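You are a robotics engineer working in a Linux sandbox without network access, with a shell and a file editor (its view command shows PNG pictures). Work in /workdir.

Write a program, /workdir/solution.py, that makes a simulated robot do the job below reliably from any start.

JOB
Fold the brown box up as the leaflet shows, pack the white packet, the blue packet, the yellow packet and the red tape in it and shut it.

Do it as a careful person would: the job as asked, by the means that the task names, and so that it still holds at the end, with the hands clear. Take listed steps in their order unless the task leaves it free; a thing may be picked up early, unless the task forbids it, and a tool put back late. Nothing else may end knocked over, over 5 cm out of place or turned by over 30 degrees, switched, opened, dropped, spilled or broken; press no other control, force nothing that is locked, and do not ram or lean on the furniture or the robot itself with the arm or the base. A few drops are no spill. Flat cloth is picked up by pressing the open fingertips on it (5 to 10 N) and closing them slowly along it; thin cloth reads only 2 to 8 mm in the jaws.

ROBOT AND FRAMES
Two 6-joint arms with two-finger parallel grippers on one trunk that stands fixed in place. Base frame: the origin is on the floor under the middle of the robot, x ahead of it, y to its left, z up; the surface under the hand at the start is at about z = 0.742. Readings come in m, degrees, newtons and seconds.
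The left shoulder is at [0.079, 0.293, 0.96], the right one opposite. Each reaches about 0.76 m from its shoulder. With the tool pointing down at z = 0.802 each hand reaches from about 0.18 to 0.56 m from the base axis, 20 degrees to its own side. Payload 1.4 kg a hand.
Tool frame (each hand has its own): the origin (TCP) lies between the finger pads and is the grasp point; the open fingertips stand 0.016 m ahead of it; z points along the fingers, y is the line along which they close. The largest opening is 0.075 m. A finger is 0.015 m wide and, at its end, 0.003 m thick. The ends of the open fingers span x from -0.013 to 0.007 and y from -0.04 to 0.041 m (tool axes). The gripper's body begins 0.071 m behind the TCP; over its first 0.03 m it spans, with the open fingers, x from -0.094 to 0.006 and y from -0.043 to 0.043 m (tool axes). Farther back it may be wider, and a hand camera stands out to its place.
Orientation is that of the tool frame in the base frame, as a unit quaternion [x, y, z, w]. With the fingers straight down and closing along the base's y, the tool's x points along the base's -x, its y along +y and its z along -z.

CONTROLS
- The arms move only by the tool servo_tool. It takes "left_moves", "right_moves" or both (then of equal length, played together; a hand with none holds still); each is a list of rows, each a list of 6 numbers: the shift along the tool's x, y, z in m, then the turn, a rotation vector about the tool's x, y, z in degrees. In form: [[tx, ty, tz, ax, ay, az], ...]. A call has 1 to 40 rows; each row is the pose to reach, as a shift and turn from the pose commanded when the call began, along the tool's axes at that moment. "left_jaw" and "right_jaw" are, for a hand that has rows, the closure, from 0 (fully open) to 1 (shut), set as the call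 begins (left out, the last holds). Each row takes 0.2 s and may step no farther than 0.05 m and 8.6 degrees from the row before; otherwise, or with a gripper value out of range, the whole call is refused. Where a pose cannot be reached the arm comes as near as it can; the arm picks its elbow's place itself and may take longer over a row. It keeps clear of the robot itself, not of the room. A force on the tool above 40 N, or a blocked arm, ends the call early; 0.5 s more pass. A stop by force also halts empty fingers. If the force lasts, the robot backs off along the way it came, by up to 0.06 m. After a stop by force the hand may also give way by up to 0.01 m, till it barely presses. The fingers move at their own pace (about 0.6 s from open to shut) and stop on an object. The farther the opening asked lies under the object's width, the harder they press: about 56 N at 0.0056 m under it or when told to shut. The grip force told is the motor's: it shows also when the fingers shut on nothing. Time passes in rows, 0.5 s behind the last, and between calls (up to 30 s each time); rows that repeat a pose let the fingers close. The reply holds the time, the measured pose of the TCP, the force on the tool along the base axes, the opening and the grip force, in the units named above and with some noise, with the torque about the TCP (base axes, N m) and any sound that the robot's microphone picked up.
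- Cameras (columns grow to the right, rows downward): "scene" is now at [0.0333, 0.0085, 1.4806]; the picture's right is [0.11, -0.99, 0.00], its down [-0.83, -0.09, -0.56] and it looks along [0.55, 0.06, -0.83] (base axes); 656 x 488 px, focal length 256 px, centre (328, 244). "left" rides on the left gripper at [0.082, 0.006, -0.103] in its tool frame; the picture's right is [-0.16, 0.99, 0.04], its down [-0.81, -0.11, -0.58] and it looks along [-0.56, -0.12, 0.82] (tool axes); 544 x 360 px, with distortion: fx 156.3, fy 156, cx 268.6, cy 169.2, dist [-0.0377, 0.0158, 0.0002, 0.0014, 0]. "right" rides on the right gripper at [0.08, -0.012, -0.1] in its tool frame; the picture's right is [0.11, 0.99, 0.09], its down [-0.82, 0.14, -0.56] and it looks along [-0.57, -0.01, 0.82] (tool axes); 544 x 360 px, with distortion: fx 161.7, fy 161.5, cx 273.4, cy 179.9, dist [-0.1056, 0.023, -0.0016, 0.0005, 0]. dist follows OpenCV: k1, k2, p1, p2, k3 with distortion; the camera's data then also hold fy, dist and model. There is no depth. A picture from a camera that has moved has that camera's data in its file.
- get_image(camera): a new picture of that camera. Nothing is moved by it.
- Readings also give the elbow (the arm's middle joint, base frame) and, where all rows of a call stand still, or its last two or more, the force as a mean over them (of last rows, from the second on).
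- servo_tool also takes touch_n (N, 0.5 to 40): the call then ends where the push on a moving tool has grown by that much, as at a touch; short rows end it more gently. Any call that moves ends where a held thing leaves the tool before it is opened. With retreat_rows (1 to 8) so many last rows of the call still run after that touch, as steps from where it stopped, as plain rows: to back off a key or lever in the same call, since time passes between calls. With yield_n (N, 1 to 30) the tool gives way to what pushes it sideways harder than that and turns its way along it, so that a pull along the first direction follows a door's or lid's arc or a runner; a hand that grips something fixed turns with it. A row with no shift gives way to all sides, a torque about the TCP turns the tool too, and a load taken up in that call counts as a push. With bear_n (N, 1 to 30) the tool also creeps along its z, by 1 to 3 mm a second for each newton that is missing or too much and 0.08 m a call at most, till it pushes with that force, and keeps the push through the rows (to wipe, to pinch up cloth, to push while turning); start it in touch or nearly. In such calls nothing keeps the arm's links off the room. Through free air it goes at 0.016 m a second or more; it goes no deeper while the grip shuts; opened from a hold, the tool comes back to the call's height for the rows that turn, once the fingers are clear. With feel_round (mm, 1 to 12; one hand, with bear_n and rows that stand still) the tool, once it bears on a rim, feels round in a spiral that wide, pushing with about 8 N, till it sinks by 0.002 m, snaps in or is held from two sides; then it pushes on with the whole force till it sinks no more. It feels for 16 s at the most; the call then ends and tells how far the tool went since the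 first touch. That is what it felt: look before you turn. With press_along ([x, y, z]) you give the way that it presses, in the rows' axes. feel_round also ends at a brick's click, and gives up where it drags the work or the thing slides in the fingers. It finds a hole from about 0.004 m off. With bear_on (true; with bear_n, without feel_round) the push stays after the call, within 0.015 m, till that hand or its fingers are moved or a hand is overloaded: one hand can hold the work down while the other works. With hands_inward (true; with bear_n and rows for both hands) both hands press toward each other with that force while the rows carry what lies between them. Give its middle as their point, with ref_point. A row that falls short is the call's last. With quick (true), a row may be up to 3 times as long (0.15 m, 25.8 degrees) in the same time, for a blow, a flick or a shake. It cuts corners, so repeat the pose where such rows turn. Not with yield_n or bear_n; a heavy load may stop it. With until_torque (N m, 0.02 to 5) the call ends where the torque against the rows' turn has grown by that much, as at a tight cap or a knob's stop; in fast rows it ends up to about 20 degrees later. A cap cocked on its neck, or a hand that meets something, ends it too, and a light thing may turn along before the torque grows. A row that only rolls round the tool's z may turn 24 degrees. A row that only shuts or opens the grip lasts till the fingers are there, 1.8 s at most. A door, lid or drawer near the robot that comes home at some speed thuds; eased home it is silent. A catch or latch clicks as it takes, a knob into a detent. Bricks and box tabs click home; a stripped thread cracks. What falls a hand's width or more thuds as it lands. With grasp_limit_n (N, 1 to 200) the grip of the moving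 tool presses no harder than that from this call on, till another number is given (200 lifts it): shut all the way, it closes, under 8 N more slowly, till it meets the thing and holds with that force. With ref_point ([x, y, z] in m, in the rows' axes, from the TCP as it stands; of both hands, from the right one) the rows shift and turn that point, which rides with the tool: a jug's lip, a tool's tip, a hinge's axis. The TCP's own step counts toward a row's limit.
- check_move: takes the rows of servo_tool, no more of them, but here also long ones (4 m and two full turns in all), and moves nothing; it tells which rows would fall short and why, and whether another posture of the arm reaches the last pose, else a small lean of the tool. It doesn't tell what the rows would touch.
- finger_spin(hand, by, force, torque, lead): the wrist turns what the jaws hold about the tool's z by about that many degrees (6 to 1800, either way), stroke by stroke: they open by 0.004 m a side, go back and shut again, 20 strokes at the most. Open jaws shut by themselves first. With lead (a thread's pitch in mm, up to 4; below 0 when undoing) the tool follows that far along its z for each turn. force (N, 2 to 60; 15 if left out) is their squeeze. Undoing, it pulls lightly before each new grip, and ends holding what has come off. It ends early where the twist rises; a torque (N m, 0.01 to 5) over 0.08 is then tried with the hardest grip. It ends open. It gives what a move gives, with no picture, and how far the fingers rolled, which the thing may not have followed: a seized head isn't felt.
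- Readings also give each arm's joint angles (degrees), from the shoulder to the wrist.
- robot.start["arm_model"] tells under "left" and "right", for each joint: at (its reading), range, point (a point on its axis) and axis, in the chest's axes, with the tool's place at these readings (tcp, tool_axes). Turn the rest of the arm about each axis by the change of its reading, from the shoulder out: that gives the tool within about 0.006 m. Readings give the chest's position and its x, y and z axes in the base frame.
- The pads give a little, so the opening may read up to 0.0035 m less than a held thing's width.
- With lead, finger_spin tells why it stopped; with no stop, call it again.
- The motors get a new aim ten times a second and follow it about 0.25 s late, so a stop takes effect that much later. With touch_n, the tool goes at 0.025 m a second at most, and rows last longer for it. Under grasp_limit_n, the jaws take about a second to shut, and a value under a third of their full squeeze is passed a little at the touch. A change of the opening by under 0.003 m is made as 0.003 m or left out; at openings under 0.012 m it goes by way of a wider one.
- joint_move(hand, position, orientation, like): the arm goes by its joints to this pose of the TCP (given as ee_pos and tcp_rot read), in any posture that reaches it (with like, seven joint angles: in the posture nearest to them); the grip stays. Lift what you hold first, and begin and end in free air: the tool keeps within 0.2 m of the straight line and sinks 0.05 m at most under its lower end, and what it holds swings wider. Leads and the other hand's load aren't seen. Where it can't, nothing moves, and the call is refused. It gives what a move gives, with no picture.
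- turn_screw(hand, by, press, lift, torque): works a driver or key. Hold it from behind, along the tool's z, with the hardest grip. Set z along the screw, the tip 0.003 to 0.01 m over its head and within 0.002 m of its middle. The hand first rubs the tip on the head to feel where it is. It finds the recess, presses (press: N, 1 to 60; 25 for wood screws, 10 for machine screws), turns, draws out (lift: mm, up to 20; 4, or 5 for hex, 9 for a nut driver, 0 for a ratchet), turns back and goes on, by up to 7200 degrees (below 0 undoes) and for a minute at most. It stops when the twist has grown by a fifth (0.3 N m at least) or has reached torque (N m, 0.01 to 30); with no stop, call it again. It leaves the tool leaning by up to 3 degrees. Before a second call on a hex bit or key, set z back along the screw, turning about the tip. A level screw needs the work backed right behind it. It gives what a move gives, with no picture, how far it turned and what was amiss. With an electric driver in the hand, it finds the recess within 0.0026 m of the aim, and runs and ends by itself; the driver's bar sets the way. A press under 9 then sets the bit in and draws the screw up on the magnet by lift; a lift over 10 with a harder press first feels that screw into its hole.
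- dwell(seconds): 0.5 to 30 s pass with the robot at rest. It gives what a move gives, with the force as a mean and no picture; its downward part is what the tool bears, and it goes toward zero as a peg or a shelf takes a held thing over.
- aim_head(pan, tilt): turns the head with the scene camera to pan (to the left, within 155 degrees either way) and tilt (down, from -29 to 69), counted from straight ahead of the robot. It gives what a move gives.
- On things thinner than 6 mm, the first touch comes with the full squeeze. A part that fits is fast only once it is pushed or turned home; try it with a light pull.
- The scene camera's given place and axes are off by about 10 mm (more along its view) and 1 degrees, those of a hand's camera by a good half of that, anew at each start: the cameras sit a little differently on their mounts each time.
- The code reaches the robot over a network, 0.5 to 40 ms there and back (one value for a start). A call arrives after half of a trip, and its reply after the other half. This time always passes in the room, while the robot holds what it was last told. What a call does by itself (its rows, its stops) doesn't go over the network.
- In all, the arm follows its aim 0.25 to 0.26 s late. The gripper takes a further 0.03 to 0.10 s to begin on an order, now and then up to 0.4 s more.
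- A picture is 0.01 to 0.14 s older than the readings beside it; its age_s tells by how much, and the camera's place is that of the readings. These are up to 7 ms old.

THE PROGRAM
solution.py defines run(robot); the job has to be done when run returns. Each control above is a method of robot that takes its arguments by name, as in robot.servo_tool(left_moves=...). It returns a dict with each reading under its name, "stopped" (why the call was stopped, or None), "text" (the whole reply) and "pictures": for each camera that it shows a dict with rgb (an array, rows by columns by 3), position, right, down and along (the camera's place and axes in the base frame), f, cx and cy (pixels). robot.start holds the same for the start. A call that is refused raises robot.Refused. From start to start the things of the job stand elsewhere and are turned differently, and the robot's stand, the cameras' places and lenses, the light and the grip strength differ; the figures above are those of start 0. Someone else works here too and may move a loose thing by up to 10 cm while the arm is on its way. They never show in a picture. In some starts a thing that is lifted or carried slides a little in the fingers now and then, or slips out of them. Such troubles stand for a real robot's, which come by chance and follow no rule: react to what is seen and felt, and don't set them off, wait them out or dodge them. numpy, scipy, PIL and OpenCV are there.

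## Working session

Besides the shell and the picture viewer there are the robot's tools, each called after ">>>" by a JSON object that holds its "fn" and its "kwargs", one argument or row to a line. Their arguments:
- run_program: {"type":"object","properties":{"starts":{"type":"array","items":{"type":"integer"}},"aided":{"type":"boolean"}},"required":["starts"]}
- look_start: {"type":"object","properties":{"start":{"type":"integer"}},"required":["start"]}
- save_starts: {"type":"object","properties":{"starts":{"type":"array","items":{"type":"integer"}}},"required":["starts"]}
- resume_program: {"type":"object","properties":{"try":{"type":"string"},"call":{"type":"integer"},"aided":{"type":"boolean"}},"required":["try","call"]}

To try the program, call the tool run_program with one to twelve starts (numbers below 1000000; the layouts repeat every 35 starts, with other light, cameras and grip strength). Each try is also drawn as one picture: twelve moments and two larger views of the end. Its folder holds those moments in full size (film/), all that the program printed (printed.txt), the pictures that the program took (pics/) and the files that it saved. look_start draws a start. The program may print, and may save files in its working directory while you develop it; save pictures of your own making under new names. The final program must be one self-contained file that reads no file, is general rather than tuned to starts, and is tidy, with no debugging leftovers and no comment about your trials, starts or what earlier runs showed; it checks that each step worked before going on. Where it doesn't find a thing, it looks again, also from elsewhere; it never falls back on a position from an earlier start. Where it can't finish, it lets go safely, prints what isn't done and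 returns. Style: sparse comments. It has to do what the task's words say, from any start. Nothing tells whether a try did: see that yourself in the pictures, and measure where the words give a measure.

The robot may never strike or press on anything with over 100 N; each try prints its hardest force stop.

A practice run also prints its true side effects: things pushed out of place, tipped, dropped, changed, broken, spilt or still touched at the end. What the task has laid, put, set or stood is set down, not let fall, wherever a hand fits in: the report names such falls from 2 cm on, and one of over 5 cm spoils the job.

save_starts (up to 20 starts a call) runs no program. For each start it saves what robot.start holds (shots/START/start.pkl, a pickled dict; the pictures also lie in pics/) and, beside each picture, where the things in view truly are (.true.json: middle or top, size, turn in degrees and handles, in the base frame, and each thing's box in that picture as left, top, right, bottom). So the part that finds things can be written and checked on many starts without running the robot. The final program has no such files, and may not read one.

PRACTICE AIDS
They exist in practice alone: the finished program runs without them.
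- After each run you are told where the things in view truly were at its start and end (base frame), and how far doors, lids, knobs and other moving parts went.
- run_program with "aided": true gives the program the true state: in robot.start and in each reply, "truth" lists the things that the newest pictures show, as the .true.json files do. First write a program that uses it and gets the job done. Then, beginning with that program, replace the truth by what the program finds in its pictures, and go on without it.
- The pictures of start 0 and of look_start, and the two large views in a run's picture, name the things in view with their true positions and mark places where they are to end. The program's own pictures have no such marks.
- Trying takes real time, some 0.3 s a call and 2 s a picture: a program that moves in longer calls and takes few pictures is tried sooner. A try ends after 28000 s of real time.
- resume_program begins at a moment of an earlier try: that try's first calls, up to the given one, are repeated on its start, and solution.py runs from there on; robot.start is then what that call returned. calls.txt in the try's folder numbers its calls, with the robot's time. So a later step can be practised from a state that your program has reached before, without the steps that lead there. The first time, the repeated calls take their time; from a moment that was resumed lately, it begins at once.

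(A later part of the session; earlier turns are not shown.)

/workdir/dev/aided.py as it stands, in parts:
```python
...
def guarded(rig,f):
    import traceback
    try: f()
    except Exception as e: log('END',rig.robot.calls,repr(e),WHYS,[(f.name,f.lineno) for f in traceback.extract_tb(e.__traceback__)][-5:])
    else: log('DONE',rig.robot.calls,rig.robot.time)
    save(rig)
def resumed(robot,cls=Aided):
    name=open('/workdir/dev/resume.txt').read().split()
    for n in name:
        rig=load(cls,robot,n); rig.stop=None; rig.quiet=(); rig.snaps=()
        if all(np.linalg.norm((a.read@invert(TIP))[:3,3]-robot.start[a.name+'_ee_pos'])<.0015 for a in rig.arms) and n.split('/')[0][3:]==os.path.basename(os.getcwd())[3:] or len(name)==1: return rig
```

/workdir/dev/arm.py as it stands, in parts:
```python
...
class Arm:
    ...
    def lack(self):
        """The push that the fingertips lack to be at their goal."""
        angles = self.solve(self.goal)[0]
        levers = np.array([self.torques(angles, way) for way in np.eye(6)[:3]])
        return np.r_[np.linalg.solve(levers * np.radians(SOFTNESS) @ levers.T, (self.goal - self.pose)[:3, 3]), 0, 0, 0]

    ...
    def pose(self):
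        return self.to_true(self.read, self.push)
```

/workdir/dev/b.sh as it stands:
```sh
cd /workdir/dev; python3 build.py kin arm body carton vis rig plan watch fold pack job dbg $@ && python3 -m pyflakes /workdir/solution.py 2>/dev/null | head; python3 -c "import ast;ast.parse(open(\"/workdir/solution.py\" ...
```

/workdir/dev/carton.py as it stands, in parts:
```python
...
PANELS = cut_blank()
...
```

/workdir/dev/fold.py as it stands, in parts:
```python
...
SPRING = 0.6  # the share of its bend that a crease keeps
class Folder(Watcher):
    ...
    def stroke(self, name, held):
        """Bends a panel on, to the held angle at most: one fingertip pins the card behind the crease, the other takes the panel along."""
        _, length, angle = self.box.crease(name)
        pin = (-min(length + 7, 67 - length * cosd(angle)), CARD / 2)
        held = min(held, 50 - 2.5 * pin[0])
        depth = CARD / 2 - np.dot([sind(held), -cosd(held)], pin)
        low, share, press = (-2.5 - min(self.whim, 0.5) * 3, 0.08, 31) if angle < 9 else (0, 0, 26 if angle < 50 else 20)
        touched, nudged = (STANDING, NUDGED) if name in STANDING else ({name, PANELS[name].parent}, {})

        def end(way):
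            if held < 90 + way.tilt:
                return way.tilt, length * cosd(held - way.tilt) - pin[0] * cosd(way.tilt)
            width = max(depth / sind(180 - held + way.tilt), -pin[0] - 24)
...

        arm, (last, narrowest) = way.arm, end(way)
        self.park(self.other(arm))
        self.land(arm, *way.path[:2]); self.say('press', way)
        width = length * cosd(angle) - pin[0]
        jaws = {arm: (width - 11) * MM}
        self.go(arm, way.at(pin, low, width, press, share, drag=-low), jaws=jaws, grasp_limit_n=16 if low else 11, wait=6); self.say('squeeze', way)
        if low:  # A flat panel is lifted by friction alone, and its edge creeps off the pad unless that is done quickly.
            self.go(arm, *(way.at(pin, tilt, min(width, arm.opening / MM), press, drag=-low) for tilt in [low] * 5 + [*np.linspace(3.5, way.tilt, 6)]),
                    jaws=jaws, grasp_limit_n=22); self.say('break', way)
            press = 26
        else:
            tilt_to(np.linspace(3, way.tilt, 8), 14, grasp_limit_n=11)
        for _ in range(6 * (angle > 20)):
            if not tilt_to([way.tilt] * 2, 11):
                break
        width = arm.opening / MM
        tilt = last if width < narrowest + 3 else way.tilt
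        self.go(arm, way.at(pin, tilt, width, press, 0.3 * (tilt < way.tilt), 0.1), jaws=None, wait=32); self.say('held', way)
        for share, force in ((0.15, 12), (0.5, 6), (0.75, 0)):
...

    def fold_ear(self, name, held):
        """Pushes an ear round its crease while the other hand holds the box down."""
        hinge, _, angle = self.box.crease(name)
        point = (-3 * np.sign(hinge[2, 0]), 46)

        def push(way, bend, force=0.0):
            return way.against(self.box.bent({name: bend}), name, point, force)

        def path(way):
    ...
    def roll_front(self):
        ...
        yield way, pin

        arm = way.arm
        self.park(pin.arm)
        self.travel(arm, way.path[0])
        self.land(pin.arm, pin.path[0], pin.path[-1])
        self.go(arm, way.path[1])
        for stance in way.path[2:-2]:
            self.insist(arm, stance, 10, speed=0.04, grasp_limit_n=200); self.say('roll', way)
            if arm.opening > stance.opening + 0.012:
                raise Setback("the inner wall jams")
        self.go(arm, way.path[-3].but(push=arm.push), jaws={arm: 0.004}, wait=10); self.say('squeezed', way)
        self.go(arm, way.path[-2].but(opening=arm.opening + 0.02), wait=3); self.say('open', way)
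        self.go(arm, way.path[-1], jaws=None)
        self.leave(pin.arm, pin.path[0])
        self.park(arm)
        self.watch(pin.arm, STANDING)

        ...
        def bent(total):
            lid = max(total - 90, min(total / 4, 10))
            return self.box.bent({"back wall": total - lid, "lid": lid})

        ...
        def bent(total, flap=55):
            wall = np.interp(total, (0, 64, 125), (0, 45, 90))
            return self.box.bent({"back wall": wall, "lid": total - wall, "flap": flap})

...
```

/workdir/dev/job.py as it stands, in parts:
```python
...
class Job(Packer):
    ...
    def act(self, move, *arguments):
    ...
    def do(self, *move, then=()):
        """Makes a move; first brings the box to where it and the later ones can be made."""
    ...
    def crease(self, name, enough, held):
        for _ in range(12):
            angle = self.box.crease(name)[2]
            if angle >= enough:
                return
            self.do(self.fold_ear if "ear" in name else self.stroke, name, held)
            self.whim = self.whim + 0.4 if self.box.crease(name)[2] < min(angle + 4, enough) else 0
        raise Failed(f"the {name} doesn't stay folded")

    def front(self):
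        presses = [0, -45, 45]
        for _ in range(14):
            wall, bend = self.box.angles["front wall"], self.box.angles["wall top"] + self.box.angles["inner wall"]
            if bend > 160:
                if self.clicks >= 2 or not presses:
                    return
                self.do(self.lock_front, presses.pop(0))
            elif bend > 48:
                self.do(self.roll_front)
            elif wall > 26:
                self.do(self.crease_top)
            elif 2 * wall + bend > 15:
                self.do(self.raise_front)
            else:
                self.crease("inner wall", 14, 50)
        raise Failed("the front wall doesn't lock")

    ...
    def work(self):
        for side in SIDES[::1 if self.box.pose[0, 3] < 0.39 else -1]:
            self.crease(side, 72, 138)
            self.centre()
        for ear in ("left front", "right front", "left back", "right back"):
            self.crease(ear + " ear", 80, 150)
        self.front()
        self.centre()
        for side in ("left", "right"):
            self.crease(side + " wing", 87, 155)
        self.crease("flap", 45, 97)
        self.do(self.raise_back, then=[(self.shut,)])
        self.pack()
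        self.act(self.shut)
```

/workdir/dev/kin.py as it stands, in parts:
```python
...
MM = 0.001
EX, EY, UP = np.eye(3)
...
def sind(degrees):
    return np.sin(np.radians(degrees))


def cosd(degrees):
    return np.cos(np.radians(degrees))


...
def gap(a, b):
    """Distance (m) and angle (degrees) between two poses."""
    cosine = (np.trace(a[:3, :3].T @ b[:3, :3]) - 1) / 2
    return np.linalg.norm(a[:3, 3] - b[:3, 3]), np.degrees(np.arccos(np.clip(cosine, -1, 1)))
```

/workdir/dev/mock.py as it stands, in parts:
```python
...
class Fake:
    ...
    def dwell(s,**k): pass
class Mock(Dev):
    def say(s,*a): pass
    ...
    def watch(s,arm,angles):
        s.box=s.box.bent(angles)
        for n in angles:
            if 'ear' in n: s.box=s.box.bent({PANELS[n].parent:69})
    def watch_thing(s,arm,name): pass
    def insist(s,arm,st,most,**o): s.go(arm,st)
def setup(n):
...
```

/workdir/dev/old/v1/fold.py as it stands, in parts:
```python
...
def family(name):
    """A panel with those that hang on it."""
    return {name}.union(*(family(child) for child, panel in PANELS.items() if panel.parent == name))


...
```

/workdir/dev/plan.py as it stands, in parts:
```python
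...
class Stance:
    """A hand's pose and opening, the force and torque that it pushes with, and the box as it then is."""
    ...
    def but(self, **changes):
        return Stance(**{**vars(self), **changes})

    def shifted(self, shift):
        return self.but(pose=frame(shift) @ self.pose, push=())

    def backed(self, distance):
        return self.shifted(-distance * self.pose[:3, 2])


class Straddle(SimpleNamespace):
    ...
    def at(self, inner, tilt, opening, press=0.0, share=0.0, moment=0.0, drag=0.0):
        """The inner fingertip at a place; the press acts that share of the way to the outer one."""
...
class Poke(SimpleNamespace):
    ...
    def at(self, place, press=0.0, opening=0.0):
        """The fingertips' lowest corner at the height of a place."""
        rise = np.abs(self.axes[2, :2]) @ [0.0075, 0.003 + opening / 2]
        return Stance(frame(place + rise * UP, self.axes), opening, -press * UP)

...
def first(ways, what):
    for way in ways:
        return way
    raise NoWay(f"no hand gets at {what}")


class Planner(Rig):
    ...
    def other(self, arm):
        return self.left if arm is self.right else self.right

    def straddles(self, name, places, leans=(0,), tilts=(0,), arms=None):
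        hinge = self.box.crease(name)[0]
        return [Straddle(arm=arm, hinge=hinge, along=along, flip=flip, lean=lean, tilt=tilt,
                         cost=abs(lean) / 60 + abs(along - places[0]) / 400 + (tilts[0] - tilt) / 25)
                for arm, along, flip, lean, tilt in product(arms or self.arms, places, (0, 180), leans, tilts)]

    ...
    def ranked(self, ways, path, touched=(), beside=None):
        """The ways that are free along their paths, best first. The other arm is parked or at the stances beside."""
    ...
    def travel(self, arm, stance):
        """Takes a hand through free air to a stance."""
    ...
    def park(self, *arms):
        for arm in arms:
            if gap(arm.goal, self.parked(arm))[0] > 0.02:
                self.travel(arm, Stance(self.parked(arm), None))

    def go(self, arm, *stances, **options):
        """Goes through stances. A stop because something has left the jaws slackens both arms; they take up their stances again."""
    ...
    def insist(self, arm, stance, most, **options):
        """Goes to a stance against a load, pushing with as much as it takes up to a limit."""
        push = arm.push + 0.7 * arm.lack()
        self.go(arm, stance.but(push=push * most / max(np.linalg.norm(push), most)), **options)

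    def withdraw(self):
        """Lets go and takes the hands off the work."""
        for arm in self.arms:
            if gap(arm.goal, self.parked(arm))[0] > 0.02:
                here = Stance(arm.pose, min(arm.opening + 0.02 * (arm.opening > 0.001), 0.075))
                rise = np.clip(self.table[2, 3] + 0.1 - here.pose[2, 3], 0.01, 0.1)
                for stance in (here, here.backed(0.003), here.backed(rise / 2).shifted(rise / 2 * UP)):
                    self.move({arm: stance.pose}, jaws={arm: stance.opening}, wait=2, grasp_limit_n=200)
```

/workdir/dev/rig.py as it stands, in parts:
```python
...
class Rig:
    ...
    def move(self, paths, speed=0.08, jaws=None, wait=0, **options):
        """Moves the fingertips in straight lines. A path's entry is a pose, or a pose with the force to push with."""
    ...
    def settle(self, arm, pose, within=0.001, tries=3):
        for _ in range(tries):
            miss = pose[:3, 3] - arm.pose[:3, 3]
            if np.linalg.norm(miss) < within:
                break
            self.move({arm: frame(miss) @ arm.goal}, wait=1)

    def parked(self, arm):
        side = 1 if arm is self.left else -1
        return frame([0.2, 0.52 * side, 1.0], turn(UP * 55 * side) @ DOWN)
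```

```bash
cd /workdir && for s in 8 94; do echo == $s; sed -n '/crease_top/,$p' runs/090_start$s/log.txt | head -36 | cut -c1-200; done; for s in 3 8 88; do grep -B3 -A2 SETBACK runs/090_start$s/log.txt | cut -c1-170; done; sed -n '/^244/,/^386/p' runs/090_start39/log.txt | grep -v watch | cut -c1-150
```

```text
== 8
342 crease_top l(0,0,0,14)1.0
  344 around 23,40,46,19: l 1,-131,29 e1,0,-0 F1,-1,1 o30.1 |
  345 clamp 32,34,34,32: l 1,-127,33 e1,0,-1 F-0,1,-1 o2.4 | box423,-82/179 LFe=89 fw=44 in=4 top=2
  346 flat 44,7,47,4: l 2,-142,6 e2,3,5 F3,-1,27 o4.6 | box423,-80/179 fw=4 in=5 top=40
  347 bend 49,3,52,4: l 3,-143,3 e3,4,-0 F3,-2,21 o2.4 | box422,-84/179 RFe=88 bw=-1 fw=0 in=10 top=95
  348 held 49,3,52,4: l 3,-143,3 e3,4,-0 F3,-2,21 o2.4 | in=9
  349 back 51,2,54,2: l 1,-146,2 e1,0,-1 F-6,1,3 o2.4 | box421,-83/178 in=7 top=73
  356 watch: | box421,-87/178 RBe=91 bw=0 fw=10 in=9 top=55
356 roll_front l(0,0,0,-46)1.0 r(15,-45,0)0.3
  364 roll -6,57,46,3: l -0,-116,30 e-0,0,0 F1,0,0 o74.5 | LBe=88
  365 roll -9,63,43,10: l -1,-114,36 e-1,-3,-3 F-3,0,-1 o74.5 | fw=17
  366 roll -13,70,40,17: l -1,-110,44 e-1,-5,-5 F0,-1,-0 o74.9 | fw=28
  367 roll -22,80,31,27: l -1,-101,54 e-1,-4,-2 F-0,-3,-1 o74.9 | fw=42
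  368 roll -28,85,25,32: l -1,-95,59 e-1,-5,-3 F1,-3,-1 o74.9 | fw=52
  369 roll -38,91,15,38: l -1,-85,64 e-1,-3,-0 F0,-3,0 o74.9 | fw=68
  370 roll -48,93,5,40: l -0,-75,67 e-0,-2,1 F2,-5,0 o74.9 | LFe=98 RFe=95 fw=83 top=51
  371 roll -46,91,2,41: l -0,-75,66 e-0,0,2 F0,-3,1 o70.0 | LFe=103 RFe=100 fw=87 top=49
  372 roll -44,89,1,41: l 0,-75,65 e0,2,3 F0,-3,1 o65.1 | LFe=106 RFe=103 fw=89 top=48
  373 roll -41,82,0,39: l 1,-76,60 e1,2,-0 F-1,-2,1 o60.5 | LFe=107 RFe=104 fw=90 top=47
  374 roll -34,78,0,38: l 2,-80,58 e2,1,-2 F1,-2,0 o52.5 | LFe=106 Ls=70 top=45
  375 roll -42,74,-1,41: l 1,-75,58 e1,3,2 F2,-3,0 o52.5 | LFe=111 Ls=71 RFe=109 Rs=74 fw=92 in=12 top=48
  376 roll -46,68,-3,46: l 1,-72,57 e1,4,6 F4,-3,1 o48.3 | LFe=118 Ls=74 RFe=115 Rs=76 fw=95 in=14 top=50
  377 roll -46,64,-2,51: l 1,-73,58 e1,3,12 F4,-5,3 o45.1 | LFe=121 Ls=75 RFe=118 Rs=77 in=18 top=52
  378 roll -46,61,-2,57: l 1,-73,59 e1,3,18 F5,-7,6 o45.1 | LFe=123 Ls=77 RFe=120 Rs=78 in=21
  379 roll -46,59,-5,57: l 1,-71,58 e1,6,22 F6,-7,13 o41.6 | LFe=124 Ls=78 RFe=121 Rs=79 in=24 top=53
  380 roll -46,58,-8,57: l 1,-70,58 e1,9,26 F-1,-3,17 o38.5 | Ls=79 RFe=122 Rs=80 in=26
  381 roll -46,58,-10,55: l -0,-69,56 e-0,12,30 F0,-2,16 o35.3 | LFe=125 Ls=80 in=27 top=54
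  382 roll -44,57,-12,55: l -1,-68,56 e-1,14,34 F2,-1,16 o31.5 | LFe=126 RFe=123 Rs=81 fw=94 in=23 top=58
  383 roll -42,56,-14,54: l -2,-68,55 e-2,16,36 F3,-2,17 o27.6 | Ls=81 RFe=124 Rs=82 in=20 top=62
  384 roll -38,56,-16,54: l -2,-70,55 e-2,18,38 F3,-1,19 o22.7 | LFe=127 Ls=82 RFe=125 in=16 top=66
  385 roll -33,55,-17,54: l -2,-72,54 e-2,19,40 F2,0,19 o16.1 | RFe=126 Rs=83 fw=93 in=15 top=67
  386 roll -28,54,-17,54: l -2,-74,54 e-2,19,40 F1,1,20 o10.5 | LFe=128 Ls=83 in=13 top=69
  387 squeezed -23,54,-18,53: l -2,-76,54 e-2,17,40 F2,1,20 o4.9 | Rs=84 in=12 top=71
  388 open -34,54,-9,52: l -2,-75,53 e-2,18,39 F4,-0,9 o24.5 | LFe=119 RFe=118 Rs=83 fw=84 in=13 top=78
  396 watch: | box422,-87/178 LFe=90 Ls=76 RFe=89 Rs=74 fw=54 in=14 top=56
396 roll_front l(-25,0,0,-46)1.0 r(30,0,35)1.0
== 94
304 crease_top l(-26,0,-10,14)0.8
  308 around 23,41,46,21: l 26,-131,31 e1,-0,-3 F0,-1,-0 o30.4 |
  309 clamp 31,37,33,35: l 26,-128,36 e0,0,1 F1,-0,-1 o2.5 | box427,-102/179 bw=1 fw=46 in=4
  310 flat 46,9,49,5: l 31,-143,7 e5,3,5 F0,-1,28 o5.5 | fw=6 top=38
  311 bend 52,6,54,7: l 28,-143,6 e2,4,2 F2,-1,22 o2.3 | box426,-108/179 LFe=89 RBe=90 bw=-1 fw=0 in=6 top=97
  312 held 52,6,54,7: l 28,-143,6 e2,4,2 F2,-1,22 o2.3 |
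  313 back 53,5,56,5: l 26,-145,5 e0,2,1 F-2,2,4 o2.3 | box426,-107/179 top=73
  320 watch: | box426,-109/179 bw=0 fw=10 in=9 top=56
320 roll_front l(-45,0,0,-46)1.0 r(30,-45,20)0.7
  327 roll -6,57,46,3: l 46,-117,30 e1,-0,-0 F-2,-0,0 o75.0 | RFe=96
  328 roll -9,63,43,9: l 46,-113,36 e1,-2,-3 F-1,-1,-1 o75.0 | RFe=90 fw=17
  329 roll -14,71,39,18: l 46,-109,44 e1,-4,-4 F-1,-1,-2 o75.0 | fw=28
  330 roll -22,79,31,26: l 45,-101,53 e0,-4,-4 F-3,-2,-2 o75.0 | fw=41
  331 roll -27,85,26,32: l 46,-96,58 e1,-5,-3 F1,-2,-2 o75.0 | fw=52
  332 roll -37,89,16,35: l 46,-86,62 e1,-4,-3 F2,-4,-1 o75.0 | fw=68
  333 roll -47,92,5,38: l 46,-76,65 e1,-3,-1 F2,-6,2 o75.0 | LFe=98 RFe=100 fw=85 top=51
  334 roll -46,89,3,39: l 46,-75,64 e1,-0,0 F0,-3,0 o70.1 | LFe=104 RFe=106 fw=89 top=49
  335 roll -44,87,1,40: l 46,-75,63 e1,1,1 F0,-3,0 o65.3 | LFe=106 RFe=109 fw=91 top=48
  336 roll -41,84,0,41: l 46,-76,63 e1,2,2 F-0,-3,2 o60.5 | LFe=109 Ls=74 RFe=111 fw=93 top=47
  337 roll -35,82,-1,42: l 44,-78,62 e-1,2,2 F0,-2,1 o52.7 | LFe=112 RFe=114 Rs=71 fw=95 top=46
  338 roll -40,74,-1,42: l 43,-76,58 e-2,2,2 F2,-3,-1 o49.8 | Ls=75 RFe=115 Rs=72 in=12
  339 roll -46,70,-2,47: l 43,-72,59 e-2,4,8 F3,-7,3 o49.6 | LFe=116 Ls=76 RFe=118 Rs=74 in=16 top=49
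  340 roll -46,65,-2,53: l 43,-73,59 e-2,3,14 F5,-8,6 o46.2 | LFe=123 RFe=123 Rs=76 fw=97 in=18 top=52
  341 roll -46,64,-4,60: l 44,-72,62 e-1,5,21 F2,-7,9 o42.6 | LFe=124 RFe=124 Rs=77 fw=96 in=20
  342 roll -46,63,-4,61: l 44,-72,62 e-1,5,25 F5,-10,16 o42.6 | LFe=125 Ls=77 RFe=125 in=23 top=51
  343 roll -46,62,-7,60: l 43,-70,61 e-2,8,29 F2,-6,18 o39.3 | LFe=126 Ls=78 RFe=126 Rs=78 in=25
  344 roll -46,61,-10,58: l 43,-68,60 e-2,12,33 F-1,-3,18 o35.9 | LFe=127 RFe=127 in=26 top=52
  345 roll -46,60,-14,58: l 42,-66,59 e-3,16,37 F3,-5,20 o31.9 | Ls=79 Rs=79 top=53
  346 roll -44,60,-16,57: l 41,-67,59 e-4,18,40 F0,-1,19 o27.7 | LFe=128 Ls=80 RFe=128 Rs=80 fw=95 in=22 top=58
  347 roll -41,59,-18,57: l 40,-67,58 e-5,20,41 F2,0,20 o22.9 | LFe=129 RFe=129 in=18 top=62
  348 roll -36,59,-19,57: l 40,-69,58 e-5,21,43 F1,-1,21 o16.4 | LFe=130 Ls=81 RFe=130 Rs=81 in=15 top=65
  349 roll -30,58,-20,57: l 40,-71,57 e-5,22,43 F1,-0,23 o9.9 |
  350 squeezed -25,57,-21,57: l 40,-73,57 e-5,20,43 F1,0,21 o4.2 | Ls=82 Rs=82 fw=94 top=67
  351 open -41,58,-17,55: l 40,-67,56 e-5,26,42 F0,0,12 o24.1 | LFe=128 RFe=129 fw=91 in=14 top=72
  356 watch: | box427,-109/179 LFe=90 Ls=80 RFe=90 Rs=76 fw=55 top=57
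356 roll_front l(-45,0,0,-46)1.0 r(30,0,35)0.9
  125 watch: | box434,-136/178 LBe=1
125 stroke left side 138 r(0,0,0,30)1.0
  # 132 servo_tool stopped in row 11 (right hand): the arm was blocked (hand on something outside); the commanded pose is now the measured  []
  SETBACK the right hand was stopped
  140 watch: | box427,-138/178 Ls=17
140 stroke left side 138 r(0,0,0,30)1.0
--
  157 watch: | box423,-138/178 Ls=29
157 stroke left side 138 r(0,0,0,30)1.0
  # 163 servo_tool stopped in row 1 (right hand): the force on the tool passed its limit at 40 N (the readings are from after the stop); th []
  SETBACK the right hand was stopped
  168 watch: | box408,-139/180 Ls=35 Rs=73
168 stroke left side 138 r(0,0,0,30)1.0
  134 watch: | box489,-75/173
134 stroke left side 138 r(22,0,30,30)0.1
  # 139 servo_tool stopped in row 11 (right hand): the arm was blocked (hand on something outside); the commanded pose is now the measured  []
  SETBACK the right hand was stopped
  144 watch: | box474,-77/173 Ls=15
144 stroke left side 138 r(50,0,12,30)1.0
  52 watch: | Rs=20
52 stroke right side 138 r(0,0,-12,30)1.0
  # 59 servo_tool stopped in row 2 (right hand): the force on the tool passed its limit at 40 N (the readings are from after the stop); th []
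  SETBACK the right hand was stopped
  64 watch: | box474,-80/167 Rs=30
64 stroke right side 138 r(0,0,-12,30)1.0
--
  97 watch: | box475,-80/167 Rs=76
97 stroke left side 138 r(22,180,30,30)1.0
  # 106 servo_tool stopped in row 11 (right hand): the arm was blocked (hand on something outside); the commanded pose is now the measured  []
  SETBACK the right hand was stopped
  114 watch: | box464,-82/167 Ls=15
114 stroke left side 138 r(0,180,22,30)1.0
244 stroke inner wall 50 r(36,0,-12,22)1.0
  253 held -10,3,42,24: r -36,-164,14 e0,-1,0 F-0,-0,24 o55.6 | top=1
261 stroke inner wall 50 r(50,0,-22,26)1.0
  267 held -2,5,48,31: r -51,-172,18 e-1,-8,1 F-1,-3,21 o56.7 | box429,-153/179 in=20 top=14
275 stroke inner wall 50 r(22,0,-12,26)0.9
  285 held -6,4,44,29: r -21,-169,16 e1,-5,0 F-0,-2,24 o56.1 | box428,-154/179 LFe=92 in=29 top=12
293 stroke inner wall 50 r(22,0,-22,30)1.0
  302 held -14,2,41,33: r -21,-162,17 e1,1,-2 F-1,-2,24 o62.6 | box428,-155/179 LFe=97 in=12
308 stroke inner wall 50 r(22,0,-12,26)0.8
  317 held -11,3,45,30: r -22,-164,17 e-0,-0,0 F-1,-2,24 o62.2 | LFe=98 Ls=75 in=28 top=12
325 stroke inner wall 50 l(22,0,-22,22)1.0
  332 held -10,6,47,29: l -20,-166,17 e2,-2,2 F-1,1,28 o61.1 | in=30 top=12
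338 stroke inner wall 50 r(36,0,-12,22)1.0
  346 held -9,3,48,27: r -37,-167,15 e-1,-3,1 F0,-0,25 o61.7 | in=32 top=11
352 stroke inner wall 50 r(22,0,-22,30)0.9
  359 held -14,2,40,32: r -19,-161,17 e3,1,-3 F-0,-2,25 o62.2 | LFe=96 Ls=76 in=34 top=12
367 stroke inner wall 50 l(22,0,-22,22)1.0
  377 held -12,6,44,28: l -18,-165,17 e4,-1,1 F-1,1,27 o61.1 | box428,-156/179 in=36 top=10
386 raise_front l(25,0,0,-36)0.5 r(15,-45,0)1.0
```

```bash
cd /workdir && ls runs | tr '\n' ' ' | cut -c1-1500; echo; for r in 045 046; do cat runs/${r}_*/log.txt | cut -c1-220 | tail -32; done
```

```text
004_start0 005_start0 005_start23 005_start4 006_start21 007_start21 008_start21 009_start21 010_start21 011_start21 012_start21 013_start21 014_start21 015_start21 016_start21 017_start21 018_start21 019_start21 020_start21 021_start21 022_start21 023_start21 024_start21 025_start21 026_start21 027_start21 028_start21 029_start21 030_start21 031_start21 032_start21 033_start21 034_start21 035_start21 036_start21 037_start21 038_start21 039_start21 040_start21 041_start21 042_start21 043_start21 044_start21 045_start21 046_start21 047_start21 048_start21 049_start21 050_start2 050_start24 050_start30 051_start21 052_start21 053_start21 054_start21 055_start21 056_start21 057_start21 058_start21 059_start21 060_start21 061_start21 062_start21 063_start21 064_start21 065_start21 066_start21 067_start21 068_start21 069_start21 070_start21 072_start0 072_start11 072_start13 072_start16 072_start17 072_start2 072_start22 072_start28 072_start29 072_start33 072_start6 073_start13 073_start21 073_start4 074_start1 074_start21 074_start3 074_start4 074_start5 074_start7 074_start8 075_start1 075_start4 075_start5 075_start7 076_start0 076_start13 076_start21 076_start4 076_start8 077_start1 077_start21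 077_start4 077_start5 077_start9 078_start1 078_start10 078_start11 078_start12 078_start14 078_start15 078_start21 078_start3 078_start4 078_start5 078_start7 078_start9 079_start8 080_start8 081_start8 082_start8 083_start8 084_start8 085_start13 085_start21 085_start4 085_start8 086

  choose {'things': 1} -0.78 ('left', [('lean', 15), ('roll', 90), ('bank', 0)])
  choose {'table': 1} -1.00 ('right', [('lean', 15), ('roll', 0), ('bank', 0)])
388 sync: | box373,-67,750/174/0 LFe=89 Ls=86 in=29 top=11
  choose {'things': 2} -0.53 ('left', [('lean', 0), ('roll', 90), ('bank', 0)])
  choose {'table': 1} -1.00 ('right', [('lean', 15), ('roll', 0), ('bank', 0)])
404 sync: | RFe=88 Rs=82
== saved b at call 404 box373,-67,750/174/0 LBe=84 LFe=89 Ls=86 RBe=86 RFe=88 Rs=82 bw=-0 flap=0 fw=0 in=29 top=11
  choose {'things': 1, 'reach': 4, 'plate': 1} -0.79 ('left', [('along', -30), ('flip', 0), ('lean', 0)])
  choose {'things': 1, 'arm': 7} -0.89 ('right', [('lean', 15), ('roll', -45), ('bank', 0)])
421 sync: | box370,-68,750/174/0 fw=34 top=12
== saved c at call 421 box370,-68,750/174/0 LBe=84 LFe=89 Ls=86 RBe=86 RFe=88 Rs=82 Rw=0 bw=-0 fw=34 in=29 lid=0 top=12
  choose {'touched': 1, 'things': 1, 'reach': 1} -0.75 ('left', [('along', 0), ('flip', 0), ('lean', -15)])
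  choose {'arm': 4} -0.89 ('right', [('lean', 15), ('roll', -45), ('bank', 0)])
429 insist [-0.1  0.1 -0.1]: l -0.8,-174.6,49.7 e-1,-2,-0 F2,-1,0 o45.0 | fw=35 in=30
431 insist [-0.   0.4 -0.2]: l -0.4,-148.9,62.5 e-0,-4,-1 F-2,-2,-1 o45.0 | fw=54 in=34 top=14
433 insist [-0.1  1.2 -0.5]: l -0.2,-128.4,66.2 e-0,-3,-1 F2,-3,0 o45.0 | fw=69 in=36 top=16
435 insist [-0.2  1.8 -0.7]: l 0.5,-104.5,65.1 e0,1,1 F3,-2,2 o45.0 | RFe=89 fw=86
437 insist [-0.3  1.8 -0.9]: l -0.1,-92.1,59.7 e-0,-3,1 F1,-3,3 o45.0 | LFe=91 RFe=92 fw=90 in=45 top=22
439 insist [-0.6  2.8 -1.9]: l -2.1,-80.1,56.2 e-2,1,5 F-0,-2,2 o45.0 | LFe=97 RFe=93 fw=91 in=53 top=25
441 insist [-0.8  3.4 -3.3]: l -1.8,-79.4,50.7 e-2,-0,8 F3,-6,5 o45.2 | LFe=101 RFe=94 in=60 top=28
443 insist [-1.6  4.9 -6.1]: l -1.9,-80.3,44.8 e-2,-1,7 F2,-6,8 o39.0 | LFe=104 RFe=95 in=75 top=30
445 insist [-1.6  4.5 -6.4]: l -2.0,-82.1,41.0 e-2,-1,8 F4,-9,11 o33.3 | LFe=96 RFe=92 in=96 top=24
447 insist [-1.6  3.9 -6.8]: l -2.2,-84.1,39.0 e-2,0,12 F4,-7,11 o29.4 | LFe=94 Rs=83 in=105
449 insist [-1.5  3.1 -7.2]: l -2.7,-86.7,39.3 e-3,2,16 F1,-2,14 o23.9 | LFe=91 RFe=91 Rs=84 fw=90 in=112 top=25
451 insist [-1.5  2.3 -7.5]: l -3.2,-89.7,39.6 e-3,4,18 F-0,-1,14 o20.3 | LFe=90 RFe=90 Rs=85 in=115 top=28
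453 squeeze [-9.9 38.4  2.8 38.2] r-0.8: l -3.9,-93.1,38.3 e-4,0,16 F1,-2,5 o12.7 | Ls=87 Rs=87 in=125 top=36
455 push [-6.7 37.9  2.7 37.9] r-0.5: l -4.1,-94.6,37.9 e-4,-1,16 F1,-1,13 o9.4 | in=123 top=50
457 hard [-6.  36.   2.1 35.9] r-0.3: l -3.8,-94.6,35.9 e-4,-1,14 F1,-0,2 o8.1 | Ls=88 Rs=88 fw=91 top=55
459 open [-23.   35.5   7.2  34.7] r-1.5: l -5.6,-88.7,35.1 e-6,5,12 F0,-0,2 o30.2 | LFe=89 RFe=89 fw=86 in=100 top=38
460 off [-17.2  80.3  13.   80.3] r0.1: l 14.2,-94.5,80.3 e-1,-1,0 F-2,2,-0 o30.2 | RFe=88 Rs=86 fw=52 in=73 top=28
463 sync: | box367,-70,750/174/0 RBe=85
== saved d at call 463 box367,-70,750/174/0 LBe=84 LFe=89 Ls=88 RBe=85 RFe=88 Rs=86 bw=0 fw=52 in=73 top=28
  choose {'reach': 10, 'things': 2, 'touched': 2} -0.25 ('left', [('along', 0), ('flip', 0), ('lean', -15)])
  choose {'things': 1, 'arm': 2} -1.00 ('right', [('lean', 15), ('roll', 0), ('bank', 0)])
428 insist [-0.1 -0.1 -0. ]: l 0.3,-179.2,48.7 e0,-1,-1 F-1,-1,1 o60.1 | box370,-68,750/174/0 LBe=84 LFe=89 Ls=86 RBe=86 RFe=88 Rs=82 fw=35 in=30 top=12
430 insist [-0.1  0.   0.1]: l -2.2,-150.5,63.5 e-2,-2,0 F1,-1,-2 o60.1 | fw=54 in=34 top=14
432 insist [-0.   0.7 -0.2]: l -1.9,-128.1,68.1 e-2,-2,-0 F-0,-1,-0 o60.1 | fw=65 in=38 top=17
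434 insist [ 0.1  1.1 -0.3]: l -1.7,-105.3,66.1 e-2,-1,1 F2,-2,1 o60.1 | fw=80
436 insist [ 0.1  1.5 -0.6]: l -1.4,-86.0,58.4 e-1,0,2 F0,-2,0 o60.1 | LFe=90 RFe=92 fw=90 in=42 top=19
438 insist [ 0.1  1.8 -1.1]: l -1.2,-77.9,50.6 e-1,0,4 F1,-3,3 o60.1 | LFe=91 in=50 top=24
440 insist [-0.2  2.6 -2.2]: l -1.6,-78.3,42.2 e-2,-1,6 F2,-4,6 o57.2 | in=63 top=25
  # 442 servo_tool stopped in row 2 (left hand): the held thing left the tool; the commanded p []
442 insist [0. 0. 0.]: l -2.5,-78.6,38.7 e-0,0,-0 F-0,-1,1 o51.0 | box370,-69,750/174/0 LFe=90 in=73 top=28
444 insist [ 0.1 -0.2  0.2]: l -6.5,-73.8,38.5 e-7,6,12 F2,-2,3 o41.9 | box372,-77,750/174/0 LBe=83 LFe=91 RBe=85 RFe=93 in=81
446 insist [-0.2  0.3 -2.3]: l -7.1,-73.5,37.0 e-7,10,14 F2,-3,6 o33.5 | box372,-80,750/174/0 LFe=90 RFe=91 in=96 top=25
448 insist [-0.7  0.5 -5.4]: l -7.5,-75.4,36.2 e-8,11,17 F4,-3,12 o26.8 | box372,-81,750/174/0 RFe=89 Rs=84 fw=89 in=108 top=26
450 insist [-1.1  0.6 -7.9]: l -7.3,-76.7,35.1 e-7,13,18 F5,-3,16 o22.4 | RFe=90 Rs=85 in=112 top=33
452 insist [-1.2  0.1 -7.9]: l -8.6,-79.9,34.7 e-9,13,20 F4,-2,16 o20.0 | in=115 top=34
454 squeeze [-18.7  33.4  -7.8  33.1] r-1.6: l -8.1,-83.3,33.2 e-8,10,18 F0,0,5 o10.9 | Ls=87 Rs=87 fw=90 in=123 top=47
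  # 456 servo_tool stopped in row 10 (left hand): the held thing left the tool; the commanded  []
456 push [-11.8   4.   -3.5   4. ] r0.3: l -3.5,-88.9,4.0 e2,-1,-3 F-2,1,-1 o8.3 | box371,-76,750/174/0 Ls=88 Rs=88 in=122 top=58
458 push [-8.4  6.7 -0.1  6.7] r0.3: l -2.0,-92.4,6.7 e-2,1,-7 F-0,3,18 o8.3 | box371,-75,750/174/0 in=121
  # 460 servo_tool  ['the left forearm leant on something, up to 8 N']
460 shear [-21.1   7.7 -11.8   8.6] r-6.8: l -6.0,-80.2,8.1 e-6,13,-7 F3,-4,9 o9.4 | box376,-86,751/175/1 bw=1 in=119 top=60
  # 462 servo_tool  ['the left forearm leant on something, up to 8 N']
462 mid [-3.9  7.6  4.7  7.7] r0.8: l 4.5,-97.0,7.7 e5,-4,-7 F-1,1,-2 o8.6 | box364,-67,752/175/1 in=120
464 hard [-3.6  8.3  4.7  8.5] r0.9: l 4.1,-97.2,8.4 e4,-4,-7 F0,1,-2 o8.3 |
466 open [-13.5  12.9  15.1  13.3] r0.8: l 3.8,-97.4,13.1 e4,-4,-3 F1,-0,-0 o28.6 | box365,-58,751/174/1 fw=89 in=110 top=45
467 off [-18.   70.8  10.6  71.1] r0.5: l 14.5,-92.9,70.9 e-1,0,-2 F-2,0,-1 o28.6 | box362,-57,765/176/9 LFe=89 RFe=89 bw=9 fw=84 in=91 top=40
470 sync: | box361,-57,766/176/8 bw=5 in=90 lid=3
== saved d at call 470 box361,-57,766/176/8 LBe=83 LFe=89 Ls=88 RBe=85 RFe=89 Rs=88 bw=5 fw=84 in=90 lid=3 top=40
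```

```bash
cd /workdir/dev
python3 - <<'E'
s=open('plan.py').read()
s=s.replace('''        push = arm.push + 0.7 * arm.lack()
        self.go(arm, stance.but(push=push * most / max(np.linalg.norm(push), most)), **options)
''','''        for _ in range(5):
            push = arm.push + 0.8 * arm.lack()
            self.go(arm, stance.but(push=push * most / max(np.linalg.norm(push), most)), **options); self.say('insist', arm)
            if gap(arm.pose, arm.goal)[0] < 0.005:
                break
        return gap(arm.pose, arm.goal)[0]
''').replace('''pushing with as much as it takes up to a limit."""''','''pushing with as much as it takes up to a limit. Tells how far off it stays."""''')
open('plan.py','w').write(s)
s=open('fold.py').read()
s=s.replace('''            self.insist(arm, stance, 10, speed=0.04, grasp_limit_n=200); self.say('roll', way)
            if arm.opening > stance.opening + 0.012:''','''            miss = self.insist(arm, stance, 22, speed=0.04, grasp_limit_n=200); self.say('roll', way)
            if max(miss, arm.opening - stance.opening) > 0.012:''')
s=s.replace('''min(width, arm.opening / MM), press, drag=-low) for tilt''','''min(width, arm.opening / MM), min(press, 39 - tilt / 2), drag=-low * (tilt < 20)) for tilt''')
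s=s.replace("            press = 26\n","            press = 24\n")
open('fold.py','w').write(s)
s=open('mock.py').read()
s=s.replace("def insist(s,arm,st,most,**o): s.go(arm,st)","def insist(s,arm,st,most,**o): s.go(arm,st); return 0")
open('mock.py','w').write(s)
E
cat > x4.py <<'E'
from aided import *
def run(robot):
    s=resumed(robot); s.record=False; s.quiet=('insist',)
    def f():
        s.act(s.roll_front)
        if s.box.angles['inner wall']>80: s.act(s.lock_front,0)
    guarded(s,f)
E
echo 090_start8/356 > resume.txt; bash b.sh aided x4; cat last.sh
```

```text
cd /workdir; d=$(ls -d runs/* | tail -1); cat $d/log.txt | cut -c1-220; python3 dev/show.py $(basename $d) $@
```

>>> {"fn": "resume_program", "kwargs": {
  "try": "090_start8",
  "call": 356,
  "aided": true
}}

```text
start 8: the program ran to its end; ended at 756 s after 43 calls; force stops 0; side effects: kit box is still touched; picture: runs/091_start8/film.png
truly, at the start (base frame, m): brown box middle [0.487, -0.079, 0.742], turned 177.0 degrees; white packet middle [0.372, 0.233, 0.751], turned -66.0 degrees; brown box inside top [0.487, -0.081, 0.743], turned 177.0 degrees; blue packet middle [0.368, 0.155, 0.751], turned -19.0 degrees; yellow packet middle [0.555, 0.274, 0.75], turned 45.0 degrees; red tape middle [0.577, 0.193, 0.75], turned -51.0 degrees; brown box right side middle [0.37, -0.072, 0.742], turned to 0.0 degrees (shut 90.0, open 0.0); brown box right front ear middle [0.378, 0.05, 0.742], turned to -0.0 degrees (shut 90.0, open 0.0); brown box right back ear middle [0.364, -0.194, 0.742], turned to 0.0 degrees (shut 90.0, open 0.0); polishing case middle [0.305, 0.602, 0.777], turned -90.0 degrees; medium buffing wheel middle [0.211, 0.359, 0.747], turned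 -81.0 degrees; brown box front wall middle [0.495, 0.043, 0.742], turned to -0.0 degrees (shut 90.0, open 0.0); large buffing wheel middle [0.311, 0.354, 0.747], turned -104.0 degrees; brown box wall top middle [0.496, 0.072, 0.742], turned to -0.0 degrees (shut 90.0, open 0.0); brown box back wall middle [0.48, -0.201, 0.742], turned to -0.0 degrees (shut 90.0, open 0.0); brown box inner wall middle [0.498, 0.1, 0.742], turned to 0.0 degrees (shut 90.0, open 0.0)
truly, at the end (base frame, m): brown box middle [0.421, -0.087, 0.742], turned 178.0 degrees; white packet middle [0.372, 0.233, 0.751], turned -66.0 degrees; brown box inside top [0.421, -0.089, 0.743], turned 178.0 degrees; blue packet middle [0.456, 0.211, 0.751], turned 1.0 degrees; red tape middle [0.577, 0.193, 0.75], turned -51.0 degrees; brown box inner wall middle [0.424, 0.023, 0.811], turned to 13.8 degrees (shut 90.0, open 0.0); brown box right side middle [0.322, -0.084, 0.767], turned to 73.5 degrees (shut 90.0, open 0.0); brown box right back ear middle [0.347, -0.178, 0.774], turned to 91.4 degrees (shut 90.0, open 0.0); brown box wall top middle [0.425, 0.038, 0.787], turned to 55.7 degrees (shut 90.0, open 0.0); brown box front wall middle [0.424, 0.024, 0.763], turned to 54.4 degrees (shut 90.0, open 0.0); brown box left front ear middle [0.493, 0.004, 0.774], turned to 89.6 degrees (shut 90.0, open 0.0); brown box back wall middle [0.418, -0.209, 0.742], turned to 0.0 degrees (shut 90.0, open 0.0); brown box right front ear middle [0.353, 0.009, 0.775], turned to 88.8 degrees (shut 90.0, open 0.0); brown box left back ear middle [0.488, -0.183, 0.774], turned to 88.5 degrees (shut 90.0, open 0.0); brown box left side middle [0.519, -0.09, 0.767], turned to 76.1 degrees (shut 90.0, open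 0.0); brown box lid middle [0.414, -0.326, 0.742], turned to -0.0 degrees (shut 90.0, open 0.0)
truly, parts that move: brown box right side turns from 90 (shut) to 0 (open) degrees: 0 at the start, 0 to 125.2 on the way, 73.5 at the end; brown box right front ear turns from 90 (shut) to 0 (open) degrees: -0 at the start, -0 to 150.3 on the way, 88.8 at the end; brown box right back ear turns from 90 (shut) to 0 (open) degrees: 0 at the start, 0 to 155.5 on the way, 91.4 at the end; brown box front wall turns from 90 (shut) to 0 (open) degrees: -0 at the start, -0.1 to 95.1 on the way, 54.4 at the end; brown box wall top turns from 90 (shut) to 0 (open) degrees: -0 at the start, -0 to 95.4 on the way, 55.7 at the end; brown box back wall turns from 90 (shut) to 0 (open) degrees: -0 at the start, -0.6 to 0.3 on the way, 0 at the end; brown box inner wall turns from 90 (shut) to 0 (open) degrees: 0 at the start, 0 to 39.7 on the way, 13.8 at the end; brown box right lid wing turns from 90 (shut) to 0 (open) degrees: 0 at the start, 0 to 0.1 on the way, 0.1 at the end
```

```bash
cd /workdir; cut -c1-200 runs/091*/log.txt
```

```text
356 roll_front l(0,0,0,-46)1.0 r(15,-45,0)0.3
  364 roll -6,56,46,2: l -1,-116,29 e-1,0,-1 F4,-1,1 o74.5 | box421,-87/178 B=456,211,751/1 LBe=88 LFe=89 Ls=69 R=577,193,750/-51 RBe=91 RFe=88 Rs=73 W=372,233,751/-66 Y=555,274,750/45 fw=11 in=9 top=
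  365 roll -10,62,43,9: l 1,-113,36 e1,-2,-3 F1,-0,-1 o74.5 | fw=18
  367 roll -16,74,36,21: l 1,-107,48 e1,-2,-1 F1,-1,-0 o74.9 | fw=34
  368 roll -23,81,30,27: l 0,-100,54 e0,-2,-2 F1,-2,-1 o74.9 | fw=44
  370 roll -31,87,22,34: l 1,-92,60 e1,-1,-1 F2,-3,-1 o74.9 | fw=58
  371 roll -40,92,13,38: l 0,-83,65 e0,-1,1 F-5,-3,-1 o74.9 | fw=72
  372 roll -49,94,3,40: l 1,-73,67 e1,-0,1 F1,-4,-0 o74.9 | LFe=101 RFe=99 fw=86 top=50
  373 roll -48,92,0,41: l 1,-73,66 e1,2,2 F3,-5,1 o70.0 | LFe=107 RFe=104 fw=90 top=48
  374 roll -45,88,-0,41: l -0,-74,64 e-0,3,2 F1,-2,0 o65.5 | LFe=108 RFe=106 fw=91 top=47
  375 roll -41,84,1,40: l -1,-76,62 e-1,2,1 F0,-3,1 o60.5 | LFe=106 Ls=70 RFe=104 fw=90 top=46
  376 roll -33,81,1,41: l -3,-81,61 e-3,0,1 F-2,-1,-0 o52.5 | LFe=104 RFe=102 top=45
  377 roll -42,75,-1,42: l -2,-75,58 e-2,3,3 F-1,-3,1 o52.5 | LFe=110 Ls=72 RFe=108 Rs=74 fw=92 in=12 top=47
  382 roll -47,68,-4,45: l -2,-71,56 e-2,5,6 F-1,-1,3 o48.6 | LFe=118 Ls=75 RFe=116 Rs=76 fw=95 in=16 top=51
  387 roll -47,60,-3,47: l -3,-72,54 e-3,4,8 F0,-4,15 o45.8 | LFe=124 Ls=79 RFe=121 Rs=80 in=25 top=54
  392 roll -47,57,-2,53: l -2,-72,55 e-2,4,14 F0,-5,24 o45.5 | LFe=126 Ls=82 RFe=123 Rs=82 fw=94 in=30 top=56
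  SETBACK the inner wall jams
  # 396 servo_tool  ['right hand out of reach, approached as far as the arm can: row 5 (row 5: the arm would meet the other arm; short by 0.011 m and 2.0 degrees)']
  # 397 servo_tool  ['right hand out of reach, approached as far as the arm can: row 1 (row 1: the arm would meet the other arm; short by 0.005 m and 0.0 degrees)']
  # 398 servo_tool  ['right hand out of reach, approached as far as the arm can: row 1 (row 1: the arm would meet the other arm; short by 0.017 m and 0.0 degrees)']
  399 watch: | LFe=90 Ls=76 RFe=89 Rs=74 fw=54 in=14
DONE 399 756.4
```

```bash
cd /workdir/dev
python3 - <<'E'
s=open('fold.py').read()
s=s.replace('''    def fold_ear(self''','''    def lay_over(self, name, held):
        """Pinches a raised panel's edge and presses it over."""
        def pinch(way, bend, opening=0, load=1):
            tilt = np.clip(bend - 90, -12, way.tilt)
            tip = np.array([[cosd(bend), cosd(tilt)], [sind(bend), sind(tilt)]]) @ [length - 9, -opening / 2]
            press = load * np.interp(bend, (70, 90, 130, 150), (0, 9, 14, 22))
            return way.at(tip, tilt, opening, press).but(box=self.box.bent({name: bend}))

        def path(way):
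            start, end = pinch(way, angle, 26, 0), pinch(way, 95, 26, 0)
            return [start.backed(0.04), start, pinch(way, angle, 0, 0), pinch(way, 120), pinch(way, held), end, end.backed(0.04)]

        _, length, angle = self.box.crease(name)
        ways = self.straddles(name, (0, -25, 25, -50, 50)[:3 if "wing" in name else 5], (0, -12, 12, -22, 22, -30, 30), (28, 22, 16))
        way = first(self.ranked(ways, path, family(name)), "the " + name)
        yield way

        arm = way.arm
        self.park(self.other(arm))
        self.travel(arm, way.path[0])
        self.go(arm, way.path[1])
        self.settle(arm, arm.goal)
        self.go(arm, way.path[2], grasp_limit_n=25, wait=6); self.say('pinch', way)
        for bends in np.split(np.linspace(angle, held, 21), 3):  #D
            self.go(arm, *(pinch(way, bend) for bend in bends), jaws=None); self.say('over', way)  #D
        self.robot.dwell(seconds=7); self.say('held', way)
        self.go(arm, *(pinch(way, 95 + (held - 95) * load, 0, load) for load in np.linspace(0.9, 0, 10)), jaws=None); self.say('back', way)
        self.go(arm, way.path[-2], grasp_limit_n=200, wait=3)
        self.go(arm, way.path[-1])
        self.watch(arm, {name: SPRING * held})

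    def fold_ear(self''')
open('fold.py','w').write(s)
s=open('job.py').read()
s=s.replace('''self.do(self.fold_ear if "ear" in name else self.stroke, name, held)''','''self.do(self.fold_ear if "ear" in name else self.stroke if angle < 52 else self.lay_over, name, held)''')
s=s.replace("self.crease(side, 72, 138)","self.crease(side, 84, 150)")
s=s.replace('''elif 2 * wall + bend > 15:''','''elif 2 * wall + bend > 11:''').replace('''self.crease("inner wall", 14, 50)''','''self.crease("inner wall", 10, 50)''')
s=s.replace('''        for _ in range(14):
            wall, bend''','''        for _ in range(7):
            wall, bend''')
open('job.py','w').write(s)
s=open('plan.py').read()
i=s.index('        for arm in self.arms:\n            if gap(arm.goal, self.parked(arm))[0] > 0.02:\n                here')
s=s[:i]+'''        stances = {arm: Stance(arm.pose, min(arm.opening + 0.02 * (arm.opening > 0.001), 0.075))
                   for arm in self.arms if gap(arm.goal, self.parked(arm))[0] > 0.02}
        if stances:
            rise = np.clip(self.table[2, 3] + 0.1 - min(arm.pose[2, 3] for arm in stances), 0.01, 0.1)
            for back, up in ((0, 0), (0.003, 0), (rise / 2, rise / 2)):
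                self.move({arm: here.backed(back).shifted(up * UP).pose for arm, here in stances.items()},
                          jaws={arm: here.opening for arm, here in stances.items()}, wait=2, grasp_limit_n=200)
'''
open('plan.py','w').write(s)
s=open('mock.py').read()
s=s.replace('''        for n in angles:
            if 'ear' in n: s.box=s.box.bent({PANELS[n].parent:69})
''','')
open('mock.py','w').write(s)
E
OMP_NUM_THREADS=1 python3 mock.py 3 8; cat /tmp/mock/3/log.txt | cut -c1-90 | head -12; bash b.sh aided x2
```

```text
3 8s drags 2 carries 0 slides 0 lacks 0 FAILED the front wall doesn't lock {}
8 6s drags 1 carries 0 slides 0 lacks 0 FAILED the front wall doesn't lock {}
0 stroke right side 150 r(0,180,0,30)1.0
0 stroke right side 150 r(0,180,0,30)1.0
0 stroke right side 150 r(-36,180,0,30)1.0
0 lay_over right side 150 r(0,180,-12,28)1.0
  no way no hand gets at the left side {'reach': 588}
  course [ 450.6 -142.5  176.7] []
0 drag  r(0,0,0,90)1.0 [ 450.6 -142.5  176.7]
0 stroke left side 150 r(50,0,0,30)1.0
0 stroke left side 150 r(22,0,0,30)1.0
0 stroke left side 150 r(0,0,0,30)1.0
  no way no hand gets at the left side {'reach': 420}
  course [ 410.7 -145.8  176.7] []
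```

```bash
cd /workdir/dev && sed -i 's/tilt = np.clip(bend - 90, -12, way.tilt)/tilt = np.clip(bend - 90, 0, way.tilt)/; s/start, end = pinch(way, angle, 26, 0), pinch(way, 95, 26, 0)/start, end = pinch(way, angle, 32, 0), pinch(way, 95, 26, 0)/; s/held = min(held, 50 - 2.5 \* pin\[0\])/held = min(held, 50 - 2.5 * pin[0], 115)/' fold.py && sed -i 's/for _ in range(7):/for _ in range(9):/' job.py && OMP_NUM_THREADS=1 python3 mock.py 3 8; cat /tmp/mock/3/log.txt | cut -c1-90 | grep -v stroke; bash b.sh aided x2
```

```text
3 99s drags 2 carries 0 slides 0 lacks 0 FAILED no hand gets at the lid {'reach': 27937, 'touched': 352, 'touched2': 2232, 'plate0': 1091, 'table1': 527, 'touched1': 957, 'plate': 269, 'virtual': 482, 'plate1': 101, 'plate2': 1, 'plate3': 2, 'things0': 19, 'things1': 44}
8 121s drags 2 carries 0 slides 0 lacks 0 FAILED no hand gets at the lid {'reach': 31313, 'touched': 510, 'touched2': 2672, 'touched1': 1075, 'table1': 514, 'plate': 132, 'plate0': 1217, 'virtual': 371, 'plate1': 66, 'plate2': 1, 'things0': 85, 'things1': 92}
0 lay_over right side 150 r(0,180,-12,28)1.0
  no way no hand gets at the left side {'reach': 588}
  course [ 450.6 -142.5  176.7] []
0 drag  r(0,0,0,90)1.0 [ 450.6 -142.5  176.7]
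0 lay_over left side 150 r(25,0,0,28)1.0
0 fold_ear left front ear 150 l(30,90,0)1.0 r(15,0,0)1.0
0 fold_ear right front ear 150 l(15,90,0)1.0 r(15,0,0)1.0
0 fold_ear left back ear 150 r(15,-45,0)1.0 l(15,0,0)1.0
0 fold_ear right back ear 150 r(15,-45,0)1.0 l(15,0,0)1.0
0 raise_front l(0,0,0,-36)1.0 r(15,-45,0)1.0
0 crease_top l(-26,0,-10,14)1.0
0 roll_front l(-25,0,-12,-46)1.0 r(15,-45,20)0.8
0 lock_front 0 r(-5,0,-90)1.0
0 lock_front -45 r(-5,15,-90)1.0
0 lock_front 45 r(-5,0,-90)1.0
0 drag  r(0,0,0,90)1.0 [420.9 -24.5 176.7]
0 lay_over left wing 155 r(0,0,0,28)1.0
0 lay_over right wing 155 r(0,0,0,28)1.0
  no way no hand gets at the lid {'reach': 6, 'table0': 6}
```

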